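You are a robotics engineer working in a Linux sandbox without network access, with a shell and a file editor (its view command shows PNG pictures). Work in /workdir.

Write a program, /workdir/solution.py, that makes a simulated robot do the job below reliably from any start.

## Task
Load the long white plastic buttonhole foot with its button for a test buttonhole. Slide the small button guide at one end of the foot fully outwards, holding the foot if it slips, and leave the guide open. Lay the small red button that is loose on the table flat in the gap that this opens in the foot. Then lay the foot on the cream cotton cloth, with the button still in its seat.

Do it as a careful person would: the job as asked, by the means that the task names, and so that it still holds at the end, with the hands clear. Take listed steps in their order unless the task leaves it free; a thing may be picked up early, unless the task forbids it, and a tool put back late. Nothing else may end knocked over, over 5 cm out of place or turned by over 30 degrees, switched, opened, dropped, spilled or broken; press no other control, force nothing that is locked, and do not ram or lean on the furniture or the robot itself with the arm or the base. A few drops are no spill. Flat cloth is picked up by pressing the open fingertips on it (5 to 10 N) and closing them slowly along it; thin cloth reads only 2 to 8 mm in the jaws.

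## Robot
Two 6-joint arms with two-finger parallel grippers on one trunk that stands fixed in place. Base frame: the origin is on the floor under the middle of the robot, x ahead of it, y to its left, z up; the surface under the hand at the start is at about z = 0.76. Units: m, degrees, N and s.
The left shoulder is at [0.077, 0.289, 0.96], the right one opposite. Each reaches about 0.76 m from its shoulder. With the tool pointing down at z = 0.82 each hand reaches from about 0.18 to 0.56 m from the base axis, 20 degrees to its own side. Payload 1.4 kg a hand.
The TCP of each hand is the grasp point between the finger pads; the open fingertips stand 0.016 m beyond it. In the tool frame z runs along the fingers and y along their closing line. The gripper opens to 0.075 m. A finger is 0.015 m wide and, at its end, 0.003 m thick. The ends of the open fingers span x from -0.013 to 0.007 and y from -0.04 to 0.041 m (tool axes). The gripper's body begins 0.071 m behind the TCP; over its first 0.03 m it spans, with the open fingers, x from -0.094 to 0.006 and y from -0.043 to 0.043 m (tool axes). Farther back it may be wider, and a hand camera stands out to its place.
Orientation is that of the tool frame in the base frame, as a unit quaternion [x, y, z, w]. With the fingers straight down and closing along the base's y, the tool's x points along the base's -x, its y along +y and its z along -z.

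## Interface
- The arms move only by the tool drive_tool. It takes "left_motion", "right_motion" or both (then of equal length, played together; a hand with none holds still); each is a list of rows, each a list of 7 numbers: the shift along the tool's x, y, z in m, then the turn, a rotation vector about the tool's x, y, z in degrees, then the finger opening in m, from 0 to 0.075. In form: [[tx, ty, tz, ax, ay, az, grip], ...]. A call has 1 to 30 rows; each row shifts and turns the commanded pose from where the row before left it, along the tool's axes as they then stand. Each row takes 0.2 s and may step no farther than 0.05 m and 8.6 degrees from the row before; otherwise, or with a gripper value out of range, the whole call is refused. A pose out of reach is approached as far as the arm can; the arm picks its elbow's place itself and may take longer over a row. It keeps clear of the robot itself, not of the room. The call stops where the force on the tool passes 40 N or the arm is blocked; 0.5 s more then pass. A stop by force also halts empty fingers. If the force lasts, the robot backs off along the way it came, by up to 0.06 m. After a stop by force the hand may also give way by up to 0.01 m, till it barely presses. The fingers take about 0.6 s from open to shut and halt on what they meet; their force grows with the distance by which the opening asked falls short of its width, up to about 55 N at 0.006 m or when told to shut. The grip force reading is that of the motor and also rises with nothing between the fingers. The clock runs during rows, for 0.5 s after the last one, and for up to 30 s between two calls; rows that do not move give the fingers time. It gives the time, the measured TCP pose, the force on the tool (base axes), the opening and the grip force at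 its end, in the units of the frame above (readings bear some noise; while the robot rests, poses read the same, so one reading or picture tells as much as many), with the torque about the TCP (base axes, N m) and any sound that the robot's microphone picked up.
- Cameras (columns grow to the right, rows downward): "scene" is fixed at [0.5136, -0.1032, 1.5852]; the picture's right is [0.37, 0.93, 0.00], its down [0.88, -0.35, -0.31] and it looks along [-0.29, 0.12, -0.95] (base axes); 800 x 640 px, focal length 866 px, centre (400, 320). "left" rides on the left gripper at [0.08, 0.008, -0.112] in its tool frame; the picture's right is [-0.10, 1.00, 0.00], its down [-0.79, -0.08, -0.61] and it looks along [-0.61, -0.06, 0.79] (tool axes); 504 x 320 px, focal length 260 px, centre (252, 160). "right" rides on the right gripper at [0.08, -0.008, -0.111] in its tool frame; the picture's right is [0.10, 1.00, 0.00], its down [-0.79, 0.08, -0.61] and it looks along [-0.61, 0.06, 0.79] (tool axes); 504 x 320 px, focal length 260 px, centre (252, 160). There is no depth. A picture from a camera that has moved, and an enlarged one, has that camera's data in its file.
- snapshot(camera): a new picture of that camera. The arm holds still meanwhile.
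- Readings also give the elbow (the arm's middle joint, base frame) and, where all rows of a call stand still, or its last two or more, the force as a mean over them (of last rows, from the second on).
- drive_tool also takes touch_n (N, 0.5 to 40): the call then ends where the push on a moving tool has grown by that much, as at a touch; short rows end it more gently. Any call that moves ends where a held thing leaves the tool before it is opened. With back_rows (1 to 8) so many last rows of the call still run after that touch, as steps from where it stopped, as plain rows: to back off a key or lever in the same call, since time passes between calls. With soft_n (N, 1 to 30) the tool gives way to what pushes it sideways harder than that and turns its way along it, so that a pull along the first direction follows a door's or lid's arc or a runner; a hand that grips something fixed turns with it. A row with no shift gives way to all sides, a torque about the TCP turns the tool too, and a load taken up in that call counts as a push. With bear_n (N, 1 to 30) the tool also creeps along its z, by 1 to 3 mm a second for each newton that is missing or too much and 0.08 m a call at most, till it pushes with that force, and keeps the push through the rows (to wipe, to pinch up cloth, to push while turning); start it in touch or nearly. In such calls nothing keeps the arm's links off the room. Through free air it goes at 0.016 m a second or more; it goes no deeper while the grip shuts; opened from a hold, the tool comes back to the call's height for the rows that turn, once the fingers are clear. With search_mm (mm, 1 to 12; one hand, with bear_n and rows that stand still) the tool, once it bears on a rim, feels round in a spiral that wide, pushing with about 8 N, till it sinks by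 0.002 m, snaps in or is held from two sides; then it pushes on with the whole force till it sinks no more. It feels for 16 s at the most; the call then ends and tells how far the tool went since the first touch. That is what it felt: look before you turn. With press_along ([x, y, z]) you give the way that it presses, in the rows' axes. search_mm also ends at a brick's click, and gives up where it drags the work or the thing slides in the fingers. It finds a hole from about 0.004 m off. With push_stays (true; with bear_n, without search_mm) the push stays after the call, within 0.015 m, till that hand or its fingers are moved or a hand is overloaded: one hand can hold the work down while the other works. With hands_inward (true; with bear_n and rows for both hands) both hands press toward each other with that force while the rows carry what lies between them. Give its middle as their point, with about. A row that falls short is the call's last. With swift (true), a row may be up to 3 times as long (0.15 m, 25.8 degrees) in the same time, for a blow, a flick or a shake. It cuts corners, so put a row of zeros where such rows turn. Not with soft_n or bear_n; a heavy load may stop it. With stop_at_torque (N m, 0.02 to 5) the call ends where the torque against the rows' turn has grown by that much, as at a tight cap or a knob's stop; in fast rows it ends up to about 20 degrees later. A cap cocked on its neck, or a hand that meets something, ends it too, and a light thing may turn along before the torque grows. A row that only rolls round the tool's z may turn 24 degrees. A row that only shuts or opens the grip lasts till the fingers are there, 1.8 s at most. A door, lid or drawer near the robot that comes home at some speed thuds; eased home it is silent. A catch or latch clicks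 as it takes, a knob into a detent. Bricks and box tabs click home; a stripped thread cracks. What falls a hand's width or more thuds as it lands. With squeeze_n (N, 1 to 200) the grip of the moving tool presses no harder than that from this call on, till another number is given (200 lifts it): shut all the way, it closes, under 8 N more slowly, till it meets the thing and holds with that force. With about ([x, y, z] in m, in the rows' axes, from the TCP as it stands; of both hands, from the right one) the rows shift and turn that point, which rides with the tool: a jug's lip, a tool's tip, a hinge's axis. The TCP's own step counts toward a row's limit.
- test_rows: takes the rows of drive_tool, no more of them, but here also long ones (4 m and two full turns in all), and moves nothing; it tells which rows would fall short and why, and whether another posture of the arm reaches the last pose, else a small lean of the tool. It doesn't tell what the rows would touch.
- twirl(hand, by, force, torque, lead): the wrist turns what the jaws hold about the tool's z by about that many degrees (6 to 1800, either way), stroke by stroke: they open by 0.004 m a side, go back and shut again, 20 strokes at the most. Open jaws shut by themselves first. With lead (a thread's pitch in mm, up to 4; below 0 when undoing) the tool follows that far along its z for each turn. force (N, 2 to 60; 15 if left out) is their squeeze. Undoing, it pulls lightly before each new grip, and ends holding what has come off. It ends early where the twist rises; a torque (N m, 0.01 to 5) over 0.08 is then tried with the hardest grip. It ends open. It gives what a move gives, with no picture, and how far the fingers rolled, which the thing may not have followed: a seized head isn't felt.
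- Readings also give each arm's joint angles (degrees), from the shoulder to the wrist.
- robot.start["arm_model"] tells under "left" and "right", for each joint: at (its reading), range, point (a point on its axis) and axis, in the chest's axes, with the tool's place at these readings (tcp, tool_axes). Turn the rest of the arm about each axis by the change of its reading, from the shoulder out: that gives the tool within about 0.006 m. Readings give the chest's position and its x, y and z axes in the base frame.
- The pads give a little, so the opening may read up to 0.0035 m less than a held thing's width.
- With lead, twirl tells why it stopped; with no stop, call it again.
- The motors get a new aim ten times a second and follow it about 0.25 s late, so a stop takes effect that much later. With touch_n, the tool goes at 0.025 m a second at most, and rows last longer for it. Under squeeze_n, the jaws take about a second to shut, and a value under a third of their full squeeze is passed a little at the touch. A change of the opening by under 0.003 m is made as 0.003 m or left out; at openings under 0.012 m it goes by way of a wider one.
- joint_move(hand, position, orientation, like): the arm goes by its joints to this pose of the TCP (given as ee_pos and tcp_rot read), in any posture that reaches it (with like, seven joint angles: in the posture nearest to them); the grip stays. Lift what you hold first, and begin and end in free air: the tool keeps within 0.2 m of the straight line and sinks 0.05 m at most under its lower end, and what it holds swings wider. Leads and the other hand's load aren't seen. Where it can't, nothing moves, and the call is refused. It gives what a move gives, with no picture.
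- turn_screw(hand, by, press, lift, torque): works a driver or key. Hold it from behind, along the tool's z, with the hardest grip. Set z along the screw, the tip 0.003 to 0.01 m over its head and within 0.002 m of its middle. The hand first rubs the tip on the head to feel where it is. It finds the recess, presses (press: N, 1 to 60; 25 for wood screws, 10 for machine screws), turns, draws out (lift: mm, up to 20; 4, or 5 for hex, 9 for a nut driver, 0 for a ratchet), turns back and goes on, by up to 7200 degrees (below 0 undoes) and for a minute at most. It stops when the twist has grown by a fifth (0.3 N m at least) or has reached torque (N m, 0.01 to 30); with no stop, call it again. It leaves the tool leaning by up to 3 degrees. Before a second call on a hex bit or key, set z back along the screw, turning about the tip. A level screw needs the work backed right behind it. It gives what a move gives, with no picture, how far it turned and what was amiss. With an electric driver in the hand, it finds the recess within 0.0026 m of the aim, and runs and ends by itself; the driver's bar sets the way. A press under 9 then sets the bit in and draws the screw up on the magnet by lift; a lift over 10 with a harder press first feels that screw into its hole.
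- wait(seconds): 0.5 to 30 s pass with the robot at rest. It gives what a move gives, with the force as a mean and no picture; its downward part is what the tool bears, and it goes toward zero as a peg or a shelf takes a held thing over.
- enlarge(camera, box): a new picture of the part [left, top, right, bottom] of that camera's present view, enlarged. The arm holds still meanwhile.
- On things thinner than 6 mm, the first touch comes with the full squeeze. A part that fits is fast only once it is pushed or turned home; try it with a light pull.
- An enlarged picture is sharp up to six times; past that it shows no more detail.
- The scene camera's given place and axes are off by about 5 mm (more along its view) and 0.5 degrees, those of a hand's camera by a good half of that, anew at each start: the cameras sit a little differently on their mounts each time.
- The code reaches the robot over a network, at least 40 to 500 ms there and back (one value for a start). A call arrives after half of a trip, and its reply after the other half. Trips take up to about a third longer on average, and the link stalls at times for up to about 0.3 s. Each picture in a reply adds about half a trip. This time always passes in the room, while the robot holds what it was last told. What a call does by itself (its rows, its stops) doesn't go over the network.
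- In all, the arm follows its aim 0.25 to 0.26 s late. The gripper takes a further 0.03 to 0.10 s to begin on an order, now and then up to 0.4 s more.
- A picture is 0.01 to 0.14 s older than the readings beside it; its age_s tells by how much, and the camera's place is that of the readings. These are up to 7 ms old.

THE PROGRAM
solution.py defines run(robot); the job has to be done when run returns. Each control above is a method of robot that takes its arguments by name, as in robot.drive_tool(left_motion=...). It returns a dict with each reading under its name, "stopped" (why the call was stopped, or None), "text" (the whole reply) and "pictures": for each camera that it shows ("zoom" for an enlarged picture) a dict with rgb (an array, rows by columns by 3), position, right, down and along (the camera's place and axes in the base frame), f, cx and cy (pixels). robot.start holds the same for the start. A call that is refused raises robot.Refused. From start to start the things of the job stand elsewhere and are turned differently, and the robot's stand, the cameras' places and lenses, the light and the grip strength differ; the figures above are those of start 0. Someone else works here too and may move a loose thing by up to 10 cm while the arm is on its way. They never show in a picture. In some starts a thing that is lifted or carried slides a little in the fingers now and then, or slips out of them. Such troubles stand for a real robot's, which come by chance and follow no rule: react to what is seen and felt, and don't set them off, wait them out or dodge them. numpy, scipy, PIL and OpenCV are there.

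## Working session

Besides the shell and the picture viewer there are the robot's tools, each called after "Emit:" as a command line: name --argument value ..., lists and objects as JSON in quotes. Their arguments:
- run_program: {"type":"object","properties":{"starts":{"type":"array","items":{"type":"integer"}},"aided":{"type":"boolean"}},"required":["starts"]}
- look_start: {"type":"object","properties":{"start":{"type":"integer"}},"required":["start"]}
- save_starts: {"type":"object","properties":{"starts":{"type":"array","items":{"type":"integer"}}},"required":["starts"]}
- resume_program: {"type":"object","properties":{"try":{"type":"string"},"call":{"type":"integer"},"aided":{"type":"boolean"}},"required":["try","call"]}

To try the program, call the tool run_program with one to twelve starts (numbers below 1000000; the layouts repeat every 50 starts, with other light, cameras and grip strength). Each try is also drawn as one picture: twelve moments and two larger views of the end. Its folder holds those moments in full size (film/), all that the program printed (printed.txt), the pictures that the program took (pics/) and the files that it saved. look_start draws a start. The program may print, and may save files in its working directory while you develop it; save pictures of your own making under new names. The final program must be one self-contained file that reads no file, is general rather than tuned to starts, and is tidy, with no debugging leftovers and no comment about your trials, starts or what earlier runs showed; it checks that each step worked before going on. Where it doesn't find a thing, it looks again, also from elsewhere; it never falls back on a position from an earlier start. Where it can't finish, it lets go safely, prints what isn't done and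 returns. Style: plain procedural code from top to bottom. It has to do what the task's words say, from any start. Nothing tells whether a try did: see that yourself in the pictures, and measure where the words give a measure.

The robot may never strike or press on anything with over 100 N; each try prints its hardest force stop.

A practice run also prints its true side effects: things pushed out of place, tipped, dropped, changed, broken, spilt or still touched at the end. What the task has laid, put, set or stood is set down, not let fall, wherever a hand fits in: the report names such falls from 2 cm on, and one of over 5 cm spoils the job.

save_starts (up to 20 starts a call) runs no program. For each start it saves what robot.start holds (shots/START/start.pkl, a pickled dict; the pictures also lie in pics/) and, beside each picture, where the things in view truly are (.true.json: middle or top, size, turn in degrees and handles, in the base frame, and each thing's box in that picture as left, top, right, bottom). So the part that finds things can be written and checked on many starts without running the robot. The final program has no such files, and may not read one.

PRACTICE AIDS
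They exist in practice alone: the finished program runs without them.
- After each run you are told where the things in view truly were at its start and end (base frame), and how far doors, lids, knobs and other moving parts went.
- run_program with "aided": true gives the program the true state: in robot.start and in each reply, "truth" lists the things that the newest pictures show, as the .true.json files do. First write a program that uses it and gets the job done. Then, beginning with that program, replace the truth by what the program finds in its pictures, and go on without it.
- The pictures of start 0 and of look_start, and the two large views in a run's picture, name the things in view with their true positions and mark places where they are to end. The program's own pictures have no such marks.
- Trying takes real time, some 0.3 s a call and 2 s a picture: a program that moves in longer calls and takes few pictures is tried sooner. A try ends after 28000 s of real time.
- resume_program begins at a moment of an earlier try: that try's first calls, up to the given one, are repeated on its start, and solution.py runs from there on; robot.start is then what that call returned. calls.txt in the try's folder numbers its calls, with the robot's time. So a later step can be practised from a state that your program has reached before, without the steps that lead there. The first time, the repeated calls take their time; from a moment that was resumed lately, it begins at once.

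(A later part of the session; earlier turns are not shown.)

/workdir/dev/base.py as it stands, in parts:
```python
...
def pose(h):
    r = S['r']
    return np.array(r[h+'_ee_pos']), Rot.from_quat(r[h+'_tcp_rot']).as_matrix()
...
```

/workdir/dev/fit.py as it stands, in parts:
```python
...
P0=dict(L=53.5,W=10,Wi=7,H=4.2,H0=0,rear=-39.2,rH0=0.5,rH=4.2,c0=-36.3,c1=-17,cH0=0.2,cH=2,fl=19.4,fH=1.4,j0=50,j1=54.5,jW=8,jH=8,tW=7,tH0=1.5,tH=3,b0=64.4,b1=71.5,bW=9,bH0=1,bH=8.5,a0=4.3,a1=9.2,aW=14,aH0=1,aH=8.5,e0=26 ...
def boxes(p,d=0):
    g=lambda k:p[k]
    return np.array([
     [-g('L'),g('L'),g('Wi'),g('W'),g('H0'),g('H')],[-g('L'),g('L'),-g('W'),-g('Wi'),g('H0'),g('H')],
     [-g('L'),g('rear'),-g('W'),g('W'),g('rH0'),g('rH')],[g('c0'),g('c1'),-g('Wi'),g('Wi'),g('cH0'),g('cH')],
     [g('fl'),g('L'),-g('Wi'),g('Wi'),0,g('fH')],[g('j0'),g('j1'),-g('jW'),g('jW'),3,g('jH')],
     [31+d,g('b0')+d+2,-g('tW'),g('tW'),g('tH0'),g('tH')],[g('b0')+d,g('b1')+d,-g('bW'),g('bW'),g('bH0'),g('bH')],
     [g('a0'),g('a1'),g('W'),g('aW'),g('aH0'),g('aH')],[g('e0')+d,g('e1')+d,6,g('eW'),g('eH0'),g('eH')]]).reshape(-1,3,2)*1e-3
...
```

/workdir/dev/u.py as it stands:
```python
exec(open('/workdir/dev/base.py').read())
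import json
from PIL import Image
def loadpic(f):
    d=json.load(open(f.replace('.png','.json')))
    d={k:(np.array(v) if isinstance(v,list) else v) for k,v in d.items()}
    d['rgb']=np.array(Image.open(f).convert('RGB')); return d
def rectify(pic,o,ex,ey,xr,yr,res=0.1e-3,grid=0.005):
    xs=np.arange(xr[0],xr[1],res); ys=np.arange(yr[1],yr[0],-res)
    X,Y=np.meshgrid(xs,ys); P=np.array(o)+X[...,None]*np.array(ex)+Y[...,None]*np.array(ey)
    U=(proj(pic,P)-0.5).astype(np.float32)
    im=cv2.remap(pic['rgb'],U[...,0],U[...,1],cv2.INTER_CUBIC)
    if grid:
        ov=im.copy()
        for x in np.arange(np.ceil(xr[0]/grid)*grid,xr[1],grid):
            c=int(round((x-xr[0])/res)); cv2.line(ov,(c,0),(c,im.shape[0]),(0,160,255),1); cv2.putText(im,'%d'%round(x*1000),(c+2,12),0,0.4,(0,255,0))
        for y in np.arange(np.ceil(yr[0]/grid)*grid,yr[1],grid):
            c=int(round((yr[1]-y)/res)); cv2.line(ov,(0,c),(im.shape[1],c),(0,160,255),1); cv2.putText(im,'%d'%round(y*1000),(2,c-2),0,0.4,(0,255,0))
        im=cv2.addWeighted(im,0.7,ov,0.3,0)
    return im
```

```bash
cd /workdir; python3 -c "
import numpy as np
np.set_printoptions(precision=2,suppress=True,linewidth=200)
a=np.load('runs/006_start0/fr.npy'); b=np.load('runs/006_start20/fr.npy')
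for i in range(33): print('%5.2f'%a[i,0], ' '.join('%5.2f'%v for v in a[i,1:7]),'|',' '.join('%5.1f'%v for v in a[i,13:]),'||', ' '.join('%5.2f'%v for v in b[i,1:7]),'||',' '.join('%5.2f'%v for v in b[i+33,1:7]))
"
```

```text
 0.00 -0.20  0.77  0.95 -0.12 -0.15  0.48 |  -3.6   3.9  -0.1 ||  0.13  0.46 -0.11  0.20  0.30  0.47 ||  0.26  1.00  1.02 -0.70 -0.33 -0.35
 0.50  0.25  0.81  1.06  0.46  0.17  0.60 |  -2.6   3.1  -1.5 ||  0.35  0.57  0.30  0.17  0.30  0.45 ||  0.48  0.97  0.96 -0.32  0.02 -0.12
 1.00  0.77  0.81  0.98  0.58  0.79  0.51 |   4.0  -3.0   0.5 ||  0.71  0.53  0.33  0.96  0.53  0.80 ||  0.74  0.98  1.04  0.83  0.55  0.67
 1.50  1.44  0.92  1.38  1.06  1.30  1.08 |   4.1  -2.1  -0.1 ||  1.27  0.64  1.21  1.22  1.05  1.12 ||  1.27  0.97  1.44  1.07  0.98  0.99
 2.00  1.76  1.47  2.29  1.48  1.54  1.78 |  -0.4   1.9  -0.6 ||  1.76  1.12  1.65  1.62  1.50  1.41 ||  1.80  1.28  1.97  1.85  1.74  1.71
 1.75  1.68  1.39  2.18  1.61  1.50  1.70 |  -1.7   1.5  -1.9 ||  1.71  1.04  1.61  1.68  1.45  1.36 ||  1.63  1.30  2.16  1.41  1.49  1.63
 1.50  1.59  1.34  1.90  1.32  1.50  1.71 |  -2.2   1.9  -0.7 ||  1.48  1.15  1.76  1.48  1.40  1.49 ||  1.58  1.32  2.30  1.30  1.65  1.58
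 1.25  1.58  1.30  1.70  1.24  1.49  1.70 |  -4.5   5.4  -0.9 ||  1.39  1.09  1.41  1.51  1.40  1.39 ||  1.43  1.34  1.40  1.37  1.51  1.61
 1.00  1.36  1.37  1.29  0.99  1.34  1.57 |   0.1  -0.7   1.0 ||  1.25  1.07  1.37  1.27  1.40  1.36 ||  1.33  1.25  1.22  1.38  1.42  1.62
 0.75  1.10  1.36  1.24  0.83  1.19  1.45 |  -3.2   2.3   0.4 ||  0.98  1.14  1.35  0.49  1.19  1.19 ||  0.97  1.23  0.94  0.83  0.99  1.08
 0.50  0.82  1.05  0.79  0.70  0.93  1.03 |   0.0  -0.9  -0.2 ||  0.84  0.98  0.79  0.74  1.14  1.05 ||  0.76  1.18  0.96  0.73  0.98  1.00
 0.25  0.51  0.81  0.54  0.72  0.68  0.86 |  -3.6   2.5  -0.3 ||  0.47  0.58  0.38  0.03  0.71  0.81 ||  0.41  0.70  0.09  0.76  0.63  0.86
 0.00  0.30  0.75  0.48  0.16  0.30  0.28 |   0.6  -2.0  -0.5 ||  0.18  0.43  0.16  0.21  0.41  0.16 ||  0.26  0.55  0.44 -0.38  0.52  0.22
-0.25 -0.06  0.37  0.25 -0.09  0.10  0.03 |  -4.8   2.5   0.4 || -0.09  0.26 -0.03 -0.02  0.14  0.12 ||  0.01  0.67  0.63 -0.54  0.10  0.21
-0.50 -0.13  0.11  0.12 -0.37  0.04  0.21 |  -3.2   2.9   0.3 || -0.29  0.19 -0.04 -0.64  0.02  0.05 || -0.24  0.20 -0.10 -0.56  0.15  0.05
-0.75 -0.56 -0.28 -0.49 -0.38 -0.49 -0.68 |  -5.4   4.4  -1.0 || -0.52 -0.17 -0.22 -0.60 -0.34 -0.54 || -0.58 -0.09 -0.36 -0.74 -0.31 -0.63
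-1.00 -0.76 -0.64 -0.76 -0.51 -0.85 -0.78 |  -4.6   2.9  -0.2 || -0.58 -0.33 -0.50 -0.79 -0.20 -0.49 || -0.85 -0.43 -0.81 -0.71 -0.74 -0.66
-0.75 -0.65 -0.55 -0.66 -0.57 -0.70 -0.77 |  -1.7   1.1   0.1 || -0.63 -0.22 -0.39 -0.95 -0.25 -0.53 || -0.84 -0.61 -1.05 -0.65 -0.74 -0.64
-0.50 -0.64 -0.49 -0.59 -0.58 -0.70 -0.77 |   4.6  -5.1   1.5 || -0.38 -0.26 -0.50 -0.72 -0.19 -0.51 || -0.56 -0.58 -0.95 -0.45 -0.47 -0.48
-0.25 -0.34 -0.65 -0.49 -0.40 -0.52 -0.49 |   6.5  -3.7   0.3 || -0.31 -0.34 -0.49 -0.51 -0.08 -0.43 || -0.49 -0.45 -0.62 -0.33 -0.46 -0.50
 0.00 -0.08 -0.51 -0.17 -0.33 -0.26 -0.46 |   4.8  -2.8   0.1 || -0.21 -0.26  0.35 -0.54 -0.15 -0.47 || -0.28 -0.64 -0.42 -0.03 -0.44 -0.37
 0.25  0.23 -0.46  0.08 -0.03  0.02  0.21 |   4.2  -2.6  -0.3 ||  0.10 -0.22  0.34  0.25  0.13 -0.27 ||  0.03 -0.34  0.62 -0.19 -0.17 -0.38
 0.50  0.45 -0.38  0.24  0.51  0.24  0.19 |   2.0  -1.0  -0.9 ||  0.11 -0.24  0.43  0.25  0.08 -0.27 ||  0.12 -0.28  0.64  0.21 -0.15  0.08
 0.75  0.50 -0.13  0.44  0.55  0.23  0.37 |   4.2  -2.8  -0.3 ||  0.43 -0.15  0.46  0.71  0.39  0.53 ||  0.58  0.02  0.83  0.54  0.53  0.41
 1.00  0.82  0.28  1.09  0.51  0.64  0.55 |   3.3  -3.0  -0.9 ||  0.76  0.12  0.78  0.92  0.65  0.64 ||  0.78  0.47  1.24  1.20  0.80  0.90
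 1.25  1.13  0.43  1.21  0.75  1.05  1.02 |   3.6  -2.9  -1.5 ||  1.07  0.39  1.08  1.20  1.00  0.93 ||  0.95  0.56  1.35  1.12  0.73  1.06
 1.50  1.25  0.73  1.46  1.45  1.10  1.11 |   1.8  -1.7  -1.6 ||  1.19  0.87  1.62  1.14  1.00  0.93 ||  1.30  0.71  1.40  1.35  1.31  1.18
 1.75  1.47  0.86  1.59  1.46  1.35  1.23 |   2.6  -0.8  -0.8 ||  1.53  0.93  1.60  1.57  1.20  1.17 ||  1.46  1.24  2.12  1.35  1.32  1.24
 2.00  1.69  1.46  2.01  1.54  1.40  1.45 |   6.4  -5.5  -0.3 ||  1.75  0.94  1.45  2.04  1.54  1.77 ||  1.72  1.33  2.29  1.94  1.63  1.30
-2.00 -1.86 -1.45 -1.92 -1.56 -1.88 -2.10 |  -7.5   4.8  -0.4 || -1.84 -1.32 -1.81 -1.88 -1.49 -1.60 || -1.85 -1.03 -1.30 -2.32 -1.82 -2.01
-2.00 -1.84 -1.43 -1.91 -1.62 -1.73 -1.97 |  -4.5   2.5  -0.3 || -1.83 -1.45 -1.91 -1.91 -1.49 -1.59 || -1.96 -0.99 -1.20 -2.38 -1.83 -2.01
 2.00  1.76  1.36  2.41  1.35  1.75  1.64 |   5.4  -4.5  -1.2 ||  1.74  1.05  1.80  1.97  1.85  1.87 ||  1.91  1.16  2.45  1.56  1.72  1.48
 2.00  1.78  1.36  2.43  1.33  1.75  1.66 |   4.1  -3.7  -0.3 ||  1.79  1.02  1.75  2.09  1.80  1.78 ||  2.03  1.15  2.47  1.55  1.73  1.49
```

```bash
cd /workdir; python3 -c "
import numpy as np
a=np.load('runs/006_start0/fr.npy'); b=np.load('runs/006_start20/fr.npy')
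for i in list(range(0,12))+list(range(15,33)): print('%5.2f'%a[i,0], ' '.join('%5.2f'%(v-a[i,0]) for v in a[i,7:13]),'||', ' '.join('%5.2f'%(v-a[i,0]) for v in b[i,7:13]),'||',' '.join('%5.2f'%(v-a[i,0]) for v in b[i+33,7:13]))
"
```

```text
 0.00 -0.15  0.82  0.97 -0.15 -0.20  0.44 ||  0.04  0.41 -0.15  0.26  0.20  0.34 ||  0.25  0.98  1.07 -0.71 -0.37 -0.34
 0.50 -0.25  0.32  0.57 -0.05 -0.30  0.04 || -0.16  0.01 -0.45 -0.14 -0.20 -0.06 || -0.05  0.48  0.47 -0.81 -0.47 -0.54
 1.00 -0.15 -0.18  0.07 -0.45 -0.20 -0.46 || -0.26 -0.49 -0.65 -0.04 -0.40 -0.16 || -0.25 -0.02  0.07 -0.21 -0.47 -0.34
 1.50 -0.05 -0.68 -0.23 -0.35 -0.20 -0.36 || -0.26 -0.89 -0.25 -0.24 -0.50 -0.36 || -0.15 -0.52 -0.03 -0.51 -0.37 -0.54
 2.00 -0.25 -0.58  0.17 -0.35 -0.40 -0.26 || -0.26 -0.89 -0.45 -0.34 -0.50 -0.56 || -0.25 -0.82 -0.13 -0.11 -0.27 -0.34
 1.75 -0.00 -0.43  0.42 -0.10 -0.25 -0.01 || -0.01 -0.74 -0.10 -0.09 -0.25 -0.31 || -0.10 -0.47  0.42 -0.36 -0.22 -0.09
 1.50  0.05 -0.08  0.47 -0.25 -0.00  0.14 ||  0.04 -0.39  0.15  0.06 -0.10 -0.06 ||  0.05 -0.22  0.67 -0.11  0.13  0.16
 1.25  0.30  0.07  0.42 -0.00  0.25  0.39 ||  0.09 -0.14  0.10  0.31  0.15  0.19 ||  0.20  0.03  0.12  0.14  0.28  0.41
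 1.00  0.35  0.42  0.27  0.05  0.40  0.54 ||  0.24  0.01  0.35  0.26  0.40  0.34 ||  0.25  0.28  0.27  0.39  0.33  0.66
 0.75  0.40  0.47  0.32  0.20  0.45  0.69 ||  0.19  0.26  0.40 -0.09  0.45  0.39 ||  0.20  0.53  0.22 -0.06  0.18  0.21
 0.50  0.35  0.52  0.27  0.25  0.40  0.54 ||  0.34  0.51  0.35  0.16  0.70  0.54 ||  0.25  0.68  0.37  0.19  0.53  0.46
 0.25  0.30  0.57  0.32  0.40  0.45  0.59 ||  0.19  0.36  0.10 -0.19  0.45  0.59 ||  0.20  0.43 -0.08  0.44  0.38  0.51
-0.75  0.20  0.47  0.22  0.40  0.25  0.09 ||  0.29  0.56  0.50  0.21  0.45  0.29 ||  0.20  0.63  0.32  0.04  0.48  0.11
-1.00  0.25  0.42  0.27  0.45  0.20  0.24 ||  0.34  0.71  0.45  0.26  0.70  0.54 ||  0.15  0.58  0.27  0.29  0.33  0.36
-0.75  0.10  0.17  0.02  0.20  0.05 -0.01 ||  0.09  0.46  0.20 -0.09  0.45  0.19 || -0.10  0.23 -0.08 -0.06  0.08  0.11
-0.50 -0.15 -0.08 -0.13 -0.05 -0.20 -0.26 ||  0.04  0.21 -0.05 -0.24  0.20  0.04 || -0.05 -0.02 -0.33 -0.01  0.03 -0.04
-0.25 -0.10 -0.33 -0.08 -0.20 -0.15 -0.31 || -0.11 -0.04 -0.20 -0.29  0.15 -0.21 || -0.20 -0.27 -0.48 -0.06 -0.22 -0.29
 0.00 -0.05 -0.58 -0.13 -0.35 -0.20 -0.46 || -0.26 -0.29  0.35 -0.54 -0.20 -0.36 || -0.35 -0.52 -0.23 -0.21 -0.47 -0.44
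 0.25 -0.00 -0.73 -0.18 -0.30 -0.25 -0.01 || -0.21 -0.54  0.00  0.01 -0.25 -0.51 || -0.20 -0.67  0.32 -0.46 -0.42 -0.59
 0.50 -0.05 -0.88 -0.33  0.05 -0.30 -0.26 || -0.36 -0.79 -0.05 -0.24 -0.50 -0.76 || -0.35 -0.82  0.07 -0.21 -0.67 -0.34
 0.75 -0.30 -0.93 -0.28 -0.20 -0.55 -0.41 || -0.31 -0.84 -0.20 -0.09 -0.35 -0.31 || -0.20 -0.67  0.22 -0.36 -0.32 -0.49
 1.00 -0.25 -0.78 -0.03 -0.45 -0.50 -0.56 || -0.26 -0.89 -0.25 -0.04 -0.30 -0.26 || -0.25 -0.62  0.17  0.29 -0.17 -0.14
 1.25 -0.10 -0.93 -0.18 -0.40 -0.25 -0.21 || -0.21 -0.84 -0.20 -0.09 -0.35 -0.31 || -0.30 -0.77 -0.08  0.04 -0.52 -0.19
 1.50 -0.25 -0.78 -0.03 -0.05 -0.40 -0.36 || -0.36 -0.69  0.05 -0.34 -0.60 -0.56 || -0.25 -0.72 -0.03 -0.21 -0.17 -0.34
 1.75 -0.20 -0.93 -0.28 -0.20 -0.35 -0.51 || -0.21 -0.84 -0.20 -0.19 -0.55 -0.51 || -0.30 -0.47  0.42 -0.46 -0.42 -0.39
 2.00 -0.25 -0.58 -0.03 -0.45 -0.60 -0.56 || -0.26 -0.99 -0.45 -0.04 -0.50 -0.26 || -0.35 -0.62  0.27 -0.01 -0.37 -0.64
-2.00  0.15  0.52  0.17  0.35  0.20  0.04 ||  0.14  0.71  0.15  0.16  0.50  0.44 ||  0.15  1.08  0.87 -0.41  0.13  0.06
-2.00  0.15  0.62  0.17  0.35  0.20  0.04 ||  0.14  0.51  0.05  0.06  0.50  0.34 ||  0.05  1.08  0.87 -0.41  0.23  0.06
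 2.00 -0.25 -0.58  0.37 -0.65 -0.20 -0.36 || -0.26 -0.89 -0.15 -0.04 -0.10 -0.16 || -0.05 -0.82  0.47 -0.51 -0.17 -0.44
 2.00 -0.25 -0.68  0.37 -0.65 -0.20 -0.36 || -0.16 -0.89 -0.15  0.06 -0.20 -0.16 ||  0.05 -0.82  0.47 -0.51 -0.27 -0.44
```

```bash
cd /workdir; cat > dev/t.py <<'E'
exec(open('/workdir/dev/fit.py').read().split("if __name__")[0])
B=boxes(P0)
for s in range(0,40):
    st=pickle.load(open(f'shots/{s}/start.pkl','rb'))
    line='%2d'%s
    for cam in ('scene','left'):
        T=json.load(open(f'shots/{s}/pics/000_{cam}.true.json'))['things']
        pic=st['pictures'][cam]; im=pic['rgb']
        def px(name):
            t=[t for t in T if t['name']==name and 'box' in t]
            if not t: return None
            b=t[0]['box']; m=3 if cam=='left' else 0; return im[max(0,b[1]-m):b[3]+m,max(0,b[0]-m):b[2]+m].reshape(-1,3).astype(float)
        f=px('white buttonhole foot'); c=px('cotton sample piece'); b=px('small button')
        fm=lambda v:'%3d %3d %3d'%tuple(v)
        line+=' || '+(fm(np.median(f[f[:,2]>np.percentile(f[:,2],92)],0))+' / '+fm(np.median(f[f[:,2]<np.percentile(f[:,2],40)],0)) if f is not None and len(f) else '-'*25)
        line+=' / '+(fm(np.median(c[c[:,0]>np.percentile(c[:,0],75)],0)) if c is not None else '-'*11)
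        if b is not None and len(b): r=b[:,0]-b[:,1]; line+=' / '+fm(np.median(b[r>=np.percentile(r,85)],0))
    print(line)
E
python3 dev/t.py
```

```text
numpy/_core/fromnumeric.py:3860: RuntimeWarning: Mean of empty slice.
  return _methods._mean(a, axis=axis, dtype=dtype,
numpy/_core/_methods.py:136: RuntimeWarning: invalid value encountered in divide
  ret = um.true_divide(
Traceback (most recent call last):
  File "/workdir/dev/t.py", line 15, in <module>
    line+=' || '+(fm(np.median(f[f[:,2]>np.percentile(f[:,2],92)],0))+' / '+fm(np.median(f[f[:,2]<np.percentile(f[:,2],40)],0)) if f is not None and len(f) else '-'*25)
                  ~~^^^^^^^^^^^^^^^^^^^^^^^^^^^^^^^^^^^^^^^^^^^^^^^^^
  File "/workdir/dev/t.py", line 14, in <lambda>
    fm=lambda v:'%3d %3d %3d'%tuple(v)
                ~~~~~~~~~~~~~^~~~~~~~~
ValueError: cannot convert float NaN to integer
```

```bash
cd /workdir; sed -i 's/f\[:,2\]>np/f[:,2]>=np/; s/c\[:,0\]>np/c[:,0]>=np/; s/range(0,40)/range(0,40,2)/' dev/t.py; python3 dev/t.py 2>&1 | tail -22
```

```text
 0 || 255 255 255 /  79  67  61 / 255 255 245 / 221  58  59 || 202 202 201 /  59  51  46 / 194 192 174 / 156  68  67
 2 || 240 231 218 /  63  51  41 / 224 207 171 / 169  47  45 || 255 249 230 /  71  59  50 / 240 217 176 / 172  47  45
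 4 || 224 238 240 /  62  53  43 / 213 222 196 / 188  58  58 || 255 245 227 /  63  48  38 / 238 215 172 / 179  42  40
 6 || 243 232 225 /  64  53  46 / 223 205 176 / 153  52  51 || 225 226 221 /  64  56  49 / 211 206 180 / 153  58  56
 8 || 191 179 167 /  47  39  33 / 210 192 162 / 134  40  37 || 252 228 208 /  65  50  41 / 255 236 195 / 168  59  53
10 || 221 205 193 /  49  39  33 / 188 171 145 / 129  42  41 || 221 213 204 /  65  53  45 / 201 185 156 / 140  62  57
12 || 230 208 188 /  52  40  31 / 218 191 154 / 170  52  47 || 227 208 188 /  54  41  32 / 222 198 159 / 153  50  43
14 || 250 238 230 /  62  51  45 / 233 215 188 / 169  54  53 || 255 255 252 /  83  69  60 / 255 246 218 / 187  69  66
16 || 218 207 196 /  52  43  38 / 196 180 152 / 133  32  33 || 243 231 220 /  64  53  47 / 226 209 177 / 167  67  63
18 || 199 187 181 /  48  40  36 / 185 170 148 / 126  45  44 || ------------------------- / 251 238 210 / 175  72  71
20 || 253 238 237 /  74  60  56 / 244 222 202 / 175  52  54 || 251 251 255 /  75  65  64 / 241 237 224 / 174  71  75
22 || 255 255 255 / 104  85  69 / 255 255 248 / 241  79  74 || 223 213 196 /  71  59  49 / 209 192 157 / 161  75  66
24 || 255 255 248 /  76  61  51 / 255 240 205 / 186  64  59 || 239 238 233 /  78  65  56 / 236 232 208 / 179  70  65
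26 || 220 208 194 /  53  42  34 / 211 195 165 / 160  56  53 || 255 255 255 /  69  61  53 / 255 255 252 / 204  84  83
28 || 208 209 208 /  50  46  43 / 176 174 158 / 132  47  49 || 251 246 244 /  67  59  54 / 221 212 189 / 159  63  63
30 || 250 236 220 /  66  53  45 / 224 201 167 / 154  46  43 || 255 247 238 /  86  68  59 / 247 228 194 / 187  70  66
32 || 255 255 244 /  63  50  42 / 237 222 191 / 177  59  56 || 255 255 255 /  72  66  62 / 255 255 244 / 196  69  68
34 || 255 254 245 /  77  63  54 / 255 238 205 / 195  73  71 || 246 240 224 /  71  60  50 / 241 229 192 / 164  61  57
36 || 255 255 237 /  67  52  39 / 255 246 196 / 200  50  46 || 254 247 232 /  72  61  52 / 246 237 202 / 176  66  62
38 || 255 255 242 /  57  47  40 / 231 213 177 / 145  48  46 || 255 255 252 /  97  81  71 / 255 252 224 / 211  83  79
```

```bash
cd /workdir; mkdir -p src; cat > src/10_head.py <<'E'
"""Load a buttonhole foot with its button and lay it on the cloth.

The shut fingertips go into the gap between the foot's fixed jaw and its button guide and
open there: one finger holds the foot, the other slides the guide out. Then the button is
pinched by its rim and set into the gap, and the foot is carried level to the cloth.
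Lengths are in metres, angles in radians, unless a name or a comment says otherwise.
"""
import itertools

import cv2
import numpy as np
from scipy.ndimage import gaussian_filter1d, map_coordinates
from scipy.optimize import least_squares
from scipy.spatial.transform import Rotation

MM, DEG = 0.001, np.pi / 180
TABLE = 0.76
UP = np.array([0.0, 0.0, 1.0])
SIDE = {"left": 1, "right": -1}

# The foot in its own frame: origin under the frame's middle, x toward the guide, z up.
# Each box is (x from, to, y from, to, z from, to) in mm.
FRAME_BOXES = [
    (-53.5, 53.5, 7.55, 10.3, 0, 4.6),         # rails
    (-53.5, 53.5, -10.3, -7.55, 0, 4.6),
    (-53.5, -39.8, -10.3, 10.3, 0.5, 4.5),     # toe
    (-36.6, -17.6, -7.55, 7.55, 0.6, 1.4),     # carriage
    (19.5, 53.5, -7.55, 7.55, 0, 1.5),         # floor
    (51.0, 54.8, -8.0, 8.0, 3, 8.0),           # fixed jaw
    (4.5, 9.0, 10.3, 13.75, 0.75, 9.0),        # fixed tab
]
GUIDE_BOXES = [
    (31.0, 67.0, -7.15, 7.15, 1.8, 3.0),       # tongue
    (64.9, 71.3, -8.65, 8.65, 0, 9.3),         # block
    (26.5, 31.5, 6.0, 13.85, 5.3, 8.8),        # sliding tab
]
JAW_X, SHUT_GAP, TRAVEL = 53.5 * MM, 12 * MM, 16 * MM
SEAT = np.array([66.5, 0, 3]) * MM
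BUTTON_RADIUS, BUTTON_HEIGHT = 7.5 * MM, 3 * MM
CLOTH_SIZE = np.array([0.147, 0.128])

# The arm. Its pose is taken at the middle of the fingers' flat ends, the "tip".
TIP = np.array([0, 0, 0.016])
WRIST = np.array([-0.044, 0, -0.1823])         # the wrist's centre from the tip, tool axes
UPPER_ARM, FOREARM, WRIST_LINK, ELBOW_OFFSET = 0.264, 0.2522, 0.074, 13.76 * DEG
JOINT_PLAY = np.array([0.2, 0.6, 0.2, 0.2, 0.35, 0.35]) * DEG


class Setback(Exception):
    """A step did not work; the scene has to be looked at again."""


def turn(vector):
    return Rotation.from_rotvec(vector).as_matrix()


def turn_of(matrix):
    return Rotation.from_matrix(matrix).as_rotvec()


def heading(yaw):
    return np.array([np.cos(yaw), np.sin(yaw), 0.0])


def wrap(angle):
    return (angle + np.pi) % (2 * np.pi) - np.pi


def pointing_down(yaw, lean=0.0):
    """Tool axes with the camera facing along yaw and the fingers leaning that way."""
    return turn(UP * yaw) @ turn([0, np.pi - lean, 0])


def yaw_of(axes):
    return np.arctan2(-axes[0, 1], axes[1, 1])


E
cat > src/20_arm.py <<'E'
# ---------------------------------------------------------------- moving an arm

def joints_for(name, tip, axes):
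    """Base, shoulder, elbow, wrist pitch, wrist swing and roll angles for a pose."""
    wrist = tip + axes @ WRIST - [0.06, 0.3 * SIDE[name], 0.96]
    base = np.arctan2(wrist[1], wrist[0])
    out, along = heading(base), axes[:, 2]
    pitch = np.arctan2(-along[2], along @ out)
    far = wrist @ out - 0.02 - WRIST_LINK * np.cos(pitch)
    high = wrist[2] + WRIST_LINK * np.sin(pitch)
    bend = np.arccos(np.clip((far ** 2 + high ** 2 - UPPER_ARM ** 2 - FOREARM ** 2)
                             / (2 * UPPER_ARM * FOREARM), -1, 1))
    shoulder = np.arctan2(far, high) - np.arctan2(FOREARM * np.sin(bend),
                                                  UPPER_ARM + FOREARM * np.cos(bend))
    elbow = bend + ELBOW_OFFSET
    unrolled = -np.sin(pitch) * out - np.cos(pitch) * UP
    return np.array([base, shoulder, elbow, pitch + np.pi / 2 - shoulder - elbow,
                     np.arcsin(along @ np.cross(UP, out)),
                     np.arctan2(np.cross(unrolled, axes[:, 0]) @ along, unrolled @ axes[:, 0])])


def pose_for(name, joints):
    base, shoulder, elbow, wrist_pitch, swing, roll = joints
    out = heading(base)
    forearm, pitch = shoulder + elbow - ELBOW_OFFSET, shoulder + elbow + wrist_pitch - np.pi / 2
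    link = np.cos(pitch) * out - np.sin(pitch) * UP
    wrist = ([0.06, 0.3 * SIDE[name], 0.96] + 0.02 * out + WRIST_LINK * link
             + UPPER_ARM * (np.sin(shoulder) * out + np.cos(shoulder) * UP)
             + FOREARM * (np.sin(forearm) * out + np.cos(forearm) * UP))
    along = np.cos(swing) * link + np.sin(swing) * np.cross(UP, out)
    across = turn(along * roll) @ (-np.sin(pitch) * out - np.cos(pitch) * UP)
    axes = np.column_stack([across, np.cross(along, across), along])
    return wrist - axes @ WRIST, axes


def joint_margin(name, tip, axes):
    """How far the worst joint stays from its limit, or the elbow from straight, in degrees."""
    _, _, elbow, pitch, swing, roll = joints_for(name, tip, axes) / DEG
    return min(elbow - 32, 86 - abs(pitch), 60 - abs(swing), 113 - abs(roll))


def take_reading(hand, reply):
    name = hand["name"]
    axes = Rotation.from_quat(reply[name + "_tcp_rot"]).as_matrix()
    hand["tip"], hand["read_axes"] = reply[name + "_ee_pos"] + axes @ TIP, axes
    hand["gap"] = reply[name + "_finger_gap"]


def new_hand(robot, name):
    hand = {"robot": robot, "name": name, "grip": 0.075, "skew": np.zeros(3), "mount": None}
    take_reading(hand, robot.start)
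    hand["aim"] = joints_for(name, hand["tip"], hand["read_axes"])
    picture, axes = robot.start["pictures"][name], hand["read_axes"]
    hand["given_mount"] = (axes.T @ (picture["position"] - hand["tip"]),
                           axes.T @ camera_axes(picture))
    return hand


def skew_turn(hand, tip, axes, skew=None):
    """The turn from the tool axes as read to the true ones; it is fixed in the arm's plane."""
    base = joints_for(hand["name"], tip, axes)[0]
    return turn(turn(UP * base) @ (hand["skew"] if skew is None else skew))


def true_axes(hand):
    return skew_turn(hand, hand["tip"], hand["read_axes"]) @ hand["read_axes"]


def joints_to_reach(hand, tip, axes):
    return joints_for(hand["name"], tip, skew_turn(hand, tip, axes).T @ axes)


def drive(hand, aims, grip=None, **options):
    """Play a list of joint aims as rows of tool steps."""
    name = hand["name"]
    hand["grip"] = hand["grip"] if grip is None else float(grip)
    for first in range(0, len(aims), 30):
        rows = []
        for aim in aims[first:first + 30]:
            (tip0, axes0), (tip1, axes1) = pose_for(name, hand["aim"]), pose_for(name, aim)
            shift = axes0.T @ (tip1 - axes1 @ TIP - tip0) + TIP
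            rows.append([*shift.tolist(), *(turn_of(axes0.T @ axes1) / DEG).tolist(), hand["grip"]])
            hand["aim"] = aim
        reply = hand["robot"].drive_tool(**{name + "_motion": rows}, **options)
        take_reading(hand, reply)
        reached = joints_for(name, hand["tip"], hand["read_axes"])
        if reply["stopped"] or np.abs(reached - hand["aim"]).max() > 8 * DEG:
            hand["aim"] = reached
            raise Setback(f"the {name} arm stopped short: {reply['stopped']}")


def straight_path(hand, tip, axes, step, angle_step):
    """Joint angles along a straight line, turning about the vertical the way the wrist allows."""
    tip0, axes0 = hand["tip"], true_axes(hand)
    start, end = joints_to_reach(hand, tip0, axes0), joints_to_reach(hand, tip, axes)
    by_joints = (end[0] - end[5]) - (start[0] - start[5])
    swing = by_joints + wrap(yaw_of(axes) - yaw_of(axes0) - by_joints)
    tilt = turn_of(axes0.T @ turn(-UP * swing) @ axes)
    count = int(max(2, np.linalg.norm(tip - tip0) / step + 1,
                    (abs(swing) + np.linalg.norm(tilt)) / angle_step + 1))
    return [joints_to_reach(hand, tip0 + (tip - tip0) * t,
                            turn(UP * swing * t) @ axes0 @ turn(tilt * t))
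            for t in np.linspace(0, 1, count + 1)]


def move(hand, tip, axes=None, grip=None, step=0.03, angle_step=6.5 * DEG):
    """Go straight to a pose. Each joint is aimed past its place by its frictional play."""
    axes = true_axes(hand) if axes is None else axes
    path = straight_path(hand, np.asarray(tip, float), axes, step, angle_step)
    lead, aims = hand["aim"] - path[0], []
    for before, after in zip(path, path[1:]):
        way = np.sign(after - before)
        share = np.clip(np.abs(after - before) / (0.1 * DEG), 0, 1)
        lead = lead + np.clip(share * (way * JOINT_PLAY - lead), -0.7 * DEG, 0.7 * DEG)
        aims.append(after + lead)
    drive(hand, aims, grip)


def tip_jacobian(hand, joints):
    tip = pose_for(hand["name"], joints)[0]
    return np.column_stack([(pose_for(hand["name"], joints + 1e-4 * unit)[0] - tip) / 1e-4
                            for unit in np.eye(6)])


def settle(hand, tip, level=0.6 * MM, upright=1.5 * MM, tries=10):
    """Trim the tip's place with three joints till the readings agree with it."""
    for _ in range(tries):
        miss = tip - hand["tip"]
        if np.hypot(*miss[:2]) < level and abs(miss[2]) < upright:
            return True
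        joints = joints_for(hand["name"], hand["tip"], hand["read_axes"])
        jacobian, used = tip_jacobian(hand, joints), TRIM_JOINTS
        aim = hand["aim"].copy()
        for j, need in zip(used, np.linalg.solve(jacobian[:, used], miss)):
            if abs(need) * np.linalg.norm(jacobian[:, j]) > 0.3 * MM:
                way = np.sign(need)
                lead = max(way * (aim[j] - joints[j]), 0.8 * JOINT_PLAY[j])
                aim[j] = joints[j] + need + way * lead
        drive(hand, [(hand["aim"] + aim) / 2, aim])
    return False


def set_grip(hand, grip, squeeze=None):
    options = {} if squeeze is None else {"squeeze_n": squeeze}
    drive(hand, [hand["aim"]] * 3, grip, **options)


def park(hand):
    """Rise, then draw back to the arm's own side, out of the scene camera's view."""
    if hand["tip"][2] < TABLE + 0.07:
        move(hand, [*hand["tip"][:2], TABLE + 0.08])
    side = SIDE[hand["name"]]
    move(hand, [0.27, 0.38 * side, TABLE + 0.17], pointing_down(side * 20 * DEG))


TRIM_JOINTS = [0, 1, 3]

E
cat > src/30_see.py <<'E'
# ---------------------------------------------------------------- pictures

def camera_axes(picture):
    return np.column_stack([picture["right"], picture["down"], picture["along"]])


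def project(picture, points):
    local = (np.asarray(points) - picture["position"]) @ camera_axes(picture)
    depth = np.maximum(local[..., 2:], 1e-3)
    return picture["f"] * local[..., :2] / depth + [picture["cx"], picture["cy"]]


def in_frame(picture, pixels, border=0):
    height, width = picture["rgb"].shape[:2]
    return ((pixels > border) & (pixels < [width - border, height - border])).all(-1)


def top_view(picture, image, centre, half, cell):
    """The image as seen from straight above, round a point: values, validity, cell centres."""
    steps = np.arange(-round(half / cell), round(half / cell) + 1) * cell
    grid = centre + np.stack([*np.meshgrid(steps, steps), np.zeros((len(steps),) * 2)], -1)
    pixels = project(picture, grid)
    shrink = cell * picture["f"] / np.linalg.norm(centre - picture["position"])
    image = cv2.GaussianBlur(np.float32(image), (0, 0), max(0.4 * shrink, 0.3))
    view = cv2.remap(image, np.float32(pixels - 0.5), None, cv2.INTER_LINEAR)
    valid = in_frame(picture, pixels, 1)
    if "hidden" in picture:
        valid &= cv2.remap(picture["hidden"], np.float32(pixels), None, cv2.INTER_NEAREST) == 0
    return view, valid, grid


def stencil(rectangles, yaw, half, cell):
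    """The share of each cell that is covered by rectangles (x from, to, y from, to)."""
    size, fine = 2 * round(half / cell) + 1, 4
    mask = np.zeros((size * fine, size * fine), np.uint8)
    for x0, x1, y0, y1 in rectangles:
        corners = np.array([[x0, y0], [x1, y0], [x1, y1], [x0, y1]]) @ turn(UP * yaw)[:2, :2].T
        pixels = (corners / cell + size / 2) * fine - 0.5
        cv2.fillConvexPoly(mask, np.int32(np.round(pixels * 16)), 1, shift=4)
    return cv2.resize(np.float32(mask), (size, size), interpolation=cv2.INTER_AREA)


def correlate(image, kernel):
    return cv2.filter2D(np.float32(image), -1, kernel, borderType=cv2.BORDER_CONSTANT)


def match_shape(view, valid, shape, around):
    """Normalised correlation of a shape, within its surround, over the valid cells."""
    seen = view * valid
    count = np.maximum(correlate(valid, around), 1)
    area, total = correlate(valid, shape), correlate(seen, around)
    shape_spread = correlate(valid, shape ** 2) - area ** 2 / count
    view_spread = correlate(seen ** 2, around) - total ** 2 / count
    score = (correlate(seen, shape) - area * total / count) / np.sqrt(
        np.maximum(shape_spread, 1e-3) * (np.maximum(view_spread, 0) + 100 * count))
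    return score * np.clip(area / (0.75 * shape.sum()), 0, 1)


def whiteness(picture, cloth_tint):
    """Bright on the white foot; dark on the table and, as far as tint tells, on the cloth."""
    rgb = np.float32(picture["rgb"])
    soft = cv2.GaussianBlur(rgb, (0, 0), 1.0) + 1
    yellow = np.clip((1.1 - soft[..., 2] / soft[..., 1] / cloth_tint) / 0.07, 0, 1)
    return rgb[..., 2] * (1 - 0.7 * yellow)


def find_cloth(picture, centre, half):
    """The cream cloth's middle, heading, brightness and blue-to-green tint, or None."""
    cell = 3 * MM
    view, valid, grid = top_view(picture, picture["rgb"], centre, half, cell)
    red, green, blue = np.moveaxis(view + 1, -1, 0)
    cream = green * ((blue < 1.03 * green) & (blue > 0.68 * green) & (red < 1.25 * green))
    inner = np.outer(CLOTH_SIZE, [-0.5, 0.5])
    outer = inner + [-0.018, 0.018]
    best = (0.0, None, 0.0)
    for yaw in np.arange(-90, 90, 3) * DEG:
        score = match_shape(cream, valid, stencil([inner.ravel()], yaw, 0.125, cell),
                            stencil([outer.ravel()], yaw, 0.125, cell))
        if score.max() > best[0]:
            best = (score.max(), grid.reshape(-1, 3)[score.argmax()], yaw)
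    score, middle, yaw = best
    if score < 0.7:
        return None
    inside = valid & (np.linalg.norm(grid - middle, axis=-1) < 0.055)
    return {"at": middle, "yaw": yaw, "score": score, "brightness": np.median(green[inside]),
            "tint": np.median(blue[inside] / green[inside])}


def foot_boxes(slide):
    guide = np.array(GUIDE_BOXES) * MM + [slide, slide, 0, 0, 0, 0]
    return np.vstack([np.array(FRAME_BOXES) * MM, guide]).reshape(-1, 3, 2)


def match_foot(picture, image, centre, half, yaws, slides):
    """The best matches of the foot's plan, one for each yaw and slide: (score, place, yaw, slide)."""
    cell = 1.5 * MM
    view, valid, grid = top_view(picture, image, np.array([*centre[:2], centre[2] + 3 * MM]),
                                 half + 0.1, cell)
    allowed = np.abs(grid - centre)[..., :2].max(-1) <= half
    found = []
    for yaw, slide in itertools.product(yaws, slides):
        shape = stencil(foot_boxes(slide)[:, :2].reshape(-1, 4), yaw, 0.1, cell)
        around = stencil([(-0.061, 0.096, -0.018, 0.02)], yaw, 0.1, cell)
        score = match_shape(view, valid, cv2.GaussianBlur(shape, (0, 0), 0.6), around) * allowed
        found.append((score.max(), grid.reshape(-1, 3)[score.argmax()] - 3 * MM * UP, yaw, slide))
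    return sorted(found, key=lambda match: -match[0])


def red_spots(picture, centre, half):
    """Red patches of a small button's size: (place, brightness of what lies round it)."""
    cell = 0.7 * MM
    view, valid, grid = top_view(picture, picture["rgb"], centre + 2 * MM * UP, half, cell)
    red, green, blue = np.moveaxis(view, -1, 0)
    mask = np.uint8(valid & (red - green > 45) & (red > 1.6 * green) & (blue < 1.2 * green + 8)
                    & (green < 1.35 * blue + 8))
    spots = []
    for contour in cv2.findContours(mask, cv2.RETR_EXTERNAL, cv2.CHAIN_APPROX_NONE)[0]:
        (column, row), radius = cv2.minEnclosingCircle(contour)
        area = cv2.contourArea(cv2.convexHull(contour)) * cell ** 2
        if 0.7 < radius * cell / BUTTON_RADIUS < 1.25 and area > 1.3 * BUTTON_RADIUS ** 2:
            place = grid[0, 0] + np.array([column, row, 0]) * cell - 2 * MM * UP
            ring = valid & (np.abs(np.linalg.norm(grid - place, axis=-1) - 0.016) < 0.004)
            spots.append((place, np.percentile(green[ring], 70)))
    return spots


E
cat > dev/t.py <<'E'
import glob,pickle,json,time,sys
exec(''.join(open(f).read() for f in sorted(glob.glob('src/[123]*.py'))))
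np.set_printoptions(precision=1,suppress=True,linewidth=200)
q=np.array([-0.6,0.9,1.2,0.8,0.2,-1.3]); print(joints_for('left',*pose_for('left',q))-q)
for s in range(40):
    st=pickle.load(open(f'shots/{s}/start.pkl','rb')); pic=st['pictures']['scene']
    T={}
    for c in ['scene','left','right']:
        for t in json.load(open(f'shots/{s}/pics/000_{c}.true.json'))['things']: T.setdefault(t['name'],t)
    t0=time.time()
    C=np.array([0.45,0,TABLE])
    cl=find_cloth(pic,C,0.33); t1=time.time()
    f=T['white buttonhole foot']
    m=match_foot(pic,whiteness(pic,cl['tint'] if cl else 0.85),np.array([0.42,0,TABLE]),0.25,np.arange(0,360,4)*DEG,[0]); t2=time.time()
    flip=[x for x in m if abs(wrap(x[2]-m[0][2]))>2][0]
    sp=red_spots(pic,C,0.33)
    print(s,'cl',(round(float(cl['score']),2),(cl['at']-T['cotton sample piece']['centre'])[:2]*1000,round(cl['yaw']/DEG),round(float(cl['tint']),2),int(cl['brightness'])) if cl else None,'foot %.2f %.2f'%(m[0][0],flip[0]),(m[0][1]-f['centre'])[:2]*1000,round(wrap(m[0][2]-(f['yaw']+90)*DEG)/DEG),'b',[((p-T['small button']['centre'])[:2].round(3)*1000,int(b)) for p,b in sp],'%.1f %.1f'%(t1-t0,t2-t1))
E
python3 dev/t.py | sed 's/array//g'
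```

```text
[ 0. -0.  0. -0. -0.  0.]
0 cl (0.93, ([-10.,   9.]), 0, 0.96, 255) foot 0.86 0.71 [-11.5  10.5] -1 b [(([-9., 10.]), 86)] 0.8 4.0
1 cl (0.9, ([ 2., -3.]), 0, 0.87, 228) foot 0.90 0.75 [ 2.5 -7. ] 2 b [(([ 3., -5.]), 64)] 0.8 3.8
2 cl (0.9, ([-5.,  6.]), 0, 0.81, 200) foot 0.93 0.77 [-7.   7.5] -1 b [(([-5.,  8.]), 55)] 0.8 3.9
3 cl (0.75, ([  41., -109.]), 21, 0.92, 226) foot 0.78 0.65 [-5.  1.] 1 b [(([-5., -2.]), 52)] 0.8 3.8
4 cl None foot 0.77 0.62 [5.  5.5] 2 b [(([ 96., 238.]), 73), (([105., 194.]), 70), (([4., 4.]), 61)] 0.7 3.8
5 cl (0.88, ([ 4., -3.]), 0, 0.81, 210) foot 0.91 0.78 [ 1. -4.] 1 b [(([ 2., -2.]), 65)] 0.8 3.9
6 cl (0.93, ([-7.,  2.]), 0, 0.86, 202) foot 0.93 0.78 [-2.5  3.5] 1 b [(([-4.,  3.]), 61)] 0.8 3.8
7 cl (0.94, ([-3., -1.]), 0, 0.83, 238) foot 0.89 0.76 [-2. -1.] 0 b [(([ 0., -0.]), 67)] 0.8 3.6
8 cl (0.91, ([-1.,  2.]), 0, 0.84, 187) foot 0.90 0.76 [ 2.5 -1. ] 0 b [(([1., 1.]), 49)] 0.8 3.6
9 cl (0.77, ([15.,  3.]), -3, 0.84, 172) foot 0.92 0.78 [11.   6.5] 0 b [(([10.,  4.]), 46)] 0.8 3.7
10 cl (0.91, ([ 1., -4.]), 0, 0.85, 168) foot 0.89 0.77 [-2. -1.] -2 b [(([ 1., -3.]), 52)] 0.8 3.7
11 cl (0.92, ([-4., -9.]), 0, 0.81, 193) foot 0.92 0.77 [ -6. -11.] 0 b [(([-4., -9.]), 59)] 0.8 3.8
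12 cl (0.93, ([-6.,  1.]), 0, 0.81, 188) foot 0.92 0.78 [-2.5  1. ] -1 b [(([-5.,  1.]), 52)] 0.7 3.9
13 cl (0.88, ([-1.,  4.]), 3, 0.84, 183) foot 0.90 0.77 [0.  1.5] -1 b [(([119., 148.]), 57), (([-2., -0.]), 47)] 0.8 3.9
14 cl (0.92, ([3., 6.]), 0, 0.87, 214) foot 0.95 0.77 [2. 6.] 0 b [(([3., 7.]), 55)] 0.8 3.9
15 cl (0.78, ([-199., -296.]), -45, 1.0, 255) foot 0.79 0.65 [ 9. -2.] -2 b [(([ 56., 161.]), 96), (([ 7., -1.]), 69)] 0.8 3.7
16 cl (0.93, ([-2.,  2.]), 0, 0.84, 171) foot 0.84 0.63 [0.  1.5] 0 b [(([1., 1.]), 50)] 0.8 3.7
17 cl (0.93, ([-3.,  6.]), 0, 0.85, 233) foot 0.91 0.78 [1.  7.5] -2 b [(([-1.,  7.]), 71)] 0.8 4.0
18 cl (0.91, ([-7., -0.]), 0, 0.87, 168) foot 0.88 0.74 [-5.5  0. ] -2 b [(([-7.,  1.]), 49)] 0.8 3.8
19 cl (0.9, ([ 5., -1.]), 0, 0.88, 223) foot 0.93 0.79 [ 3. -5.] 0 b [(([ 1., -3.]), 51)] 0.7 3.9
20 cl (0.88, ([-2., -3.]), -3, 0.91, 212) foot 0.92 0.78 [-3.5 -3.5] -2 b [(([-1., -4.]), 68)] 0.8 3.8
21 cl (0.88, ([4., 6.]), 0, 0.79, 167) foot 0.90 0.76 [2. 5.] -1 b [(([3., 8.]), 45)] 0.8 3.7
22 cl (0.88, ([-4.,  2.]), 0, 0.97, 255) foot 0.74 0.70 [-4.5 -1.5] 0 b [(([-3., -2.]), 91)] 0.8 3.6
23 cl (0.92, ([-7.,  1.]), 3, 0.85, 187) foot 0.92 0.77 [-5.5  2. ] 1 b [(([-6.,  0.]), 51)] 0.7 3.6
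24 cl (0.88, ([-10.,  -0.]), 0, 0.85, 238) foot 0.87 0.68 [-11.5  -2.5] -1 b [(([-10.,  -1.]), 72)] 0.7 3.4
25 cl (0.9, ([2., 3.]), 0, 0.84, 206) foot 0.94 0.75 [0.5 6. ] 0 b [(([1., 4.]), 60)] 0.8 3.9
26 cl (0.89, ([-10.,   3.]), 0, 0.84, 186) foot 0.86 0.74 [-12.   4.] -1 b [(([-12.,   4.]), 54)] 0.8 3.9
27 cl (0.92, ([9., 4.]), 0, 0.9, 243) foot 0.82 0.69 [8.5 3. ] -1 b [(([291.,  61.]), 183), (([9., 4.]), 75)] 0.8 3.7
28 cl (0.83, ([-305., -209.]), 30, 1.0, 227) foot 0.81 0.66 [ 0. -2.] 2 b [(([-1., -2.]), 55)] 0.8 3.9
29 cl (0.89, ([ 5., -1.]), 0, 0.91, 255) foot 0.62 0.59 [4.5 1.5] 1 b [(([3., 0.]), 74)] 0.8 3.6
30 cl (0.9, ([ 5., -2.]), 0, 0.83, 197) foot 0.93 0.77 [2.5 1. ] -1 b [(([ 5., -0.]), 58)] 0.7 3.6
31 cl (0.76, ([-142., -270.]), -54, 0.94, 232) foot 0.78 0.67 [ 5.  -0.5] -2 b [(([4., 1.]), 61)] 0.8 3.8
32 cl (0.92, ([-6.,  2.]), 0, 0.86, 218) foot 0.87 0.77 [-7.  2.] 0 b [(([-4.,  3.]), 58)] 0.8 3.7
33 cl (0.9, ([-4., -1.]), 0, 0.81, 231) foot 0.93 0.76 [-3.  -2.5] 1 b [(([-2., -1.]), 74)] 0.8 3.8
34 cl (0.91, ([-3.,  1.]), 0, 0.86, 238) foot 0.90 0.75 [-4.5  1.5] -2 b [(([-2.,  0.]), 66)] 0.8 4.2
35 cl (0.92, ([ 5., -7.]), 0, 0.81, 244) foot 0.92 0.76 [ 4. -5.] -1 b [(([ 5., -7.]), 58)] 0.9 3.9
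36 cl (0.92, ([-6.,  4.]), 0, 0.8, 245) foot 0.89 0.74 [-4.  4.] 0 b [(([-5.,  4.]), 59)] 0.8 3.5
37 cl (0.92, ([2., 7.]), 0, 0.9, 231) foot 0.95 0.78 [-0.5  6. ] 1 b [(([1., 6.]), 80)] 0.7 3.7
38 cl (0.89, ([ 6., 12.]), 0, 0.83, 200) foot 0.91 0.77 [ 6. 10.] 1 b [(([ 4., 11.]), 52)] 0.8 3.8
39 cl (0.89, ([-5.,  7.]), 3, 0.78, 149) foot 0.91 0.72 [-3.  7.] 0 b [(([-4.,  4.]), 43)] 0.8 3.7
```

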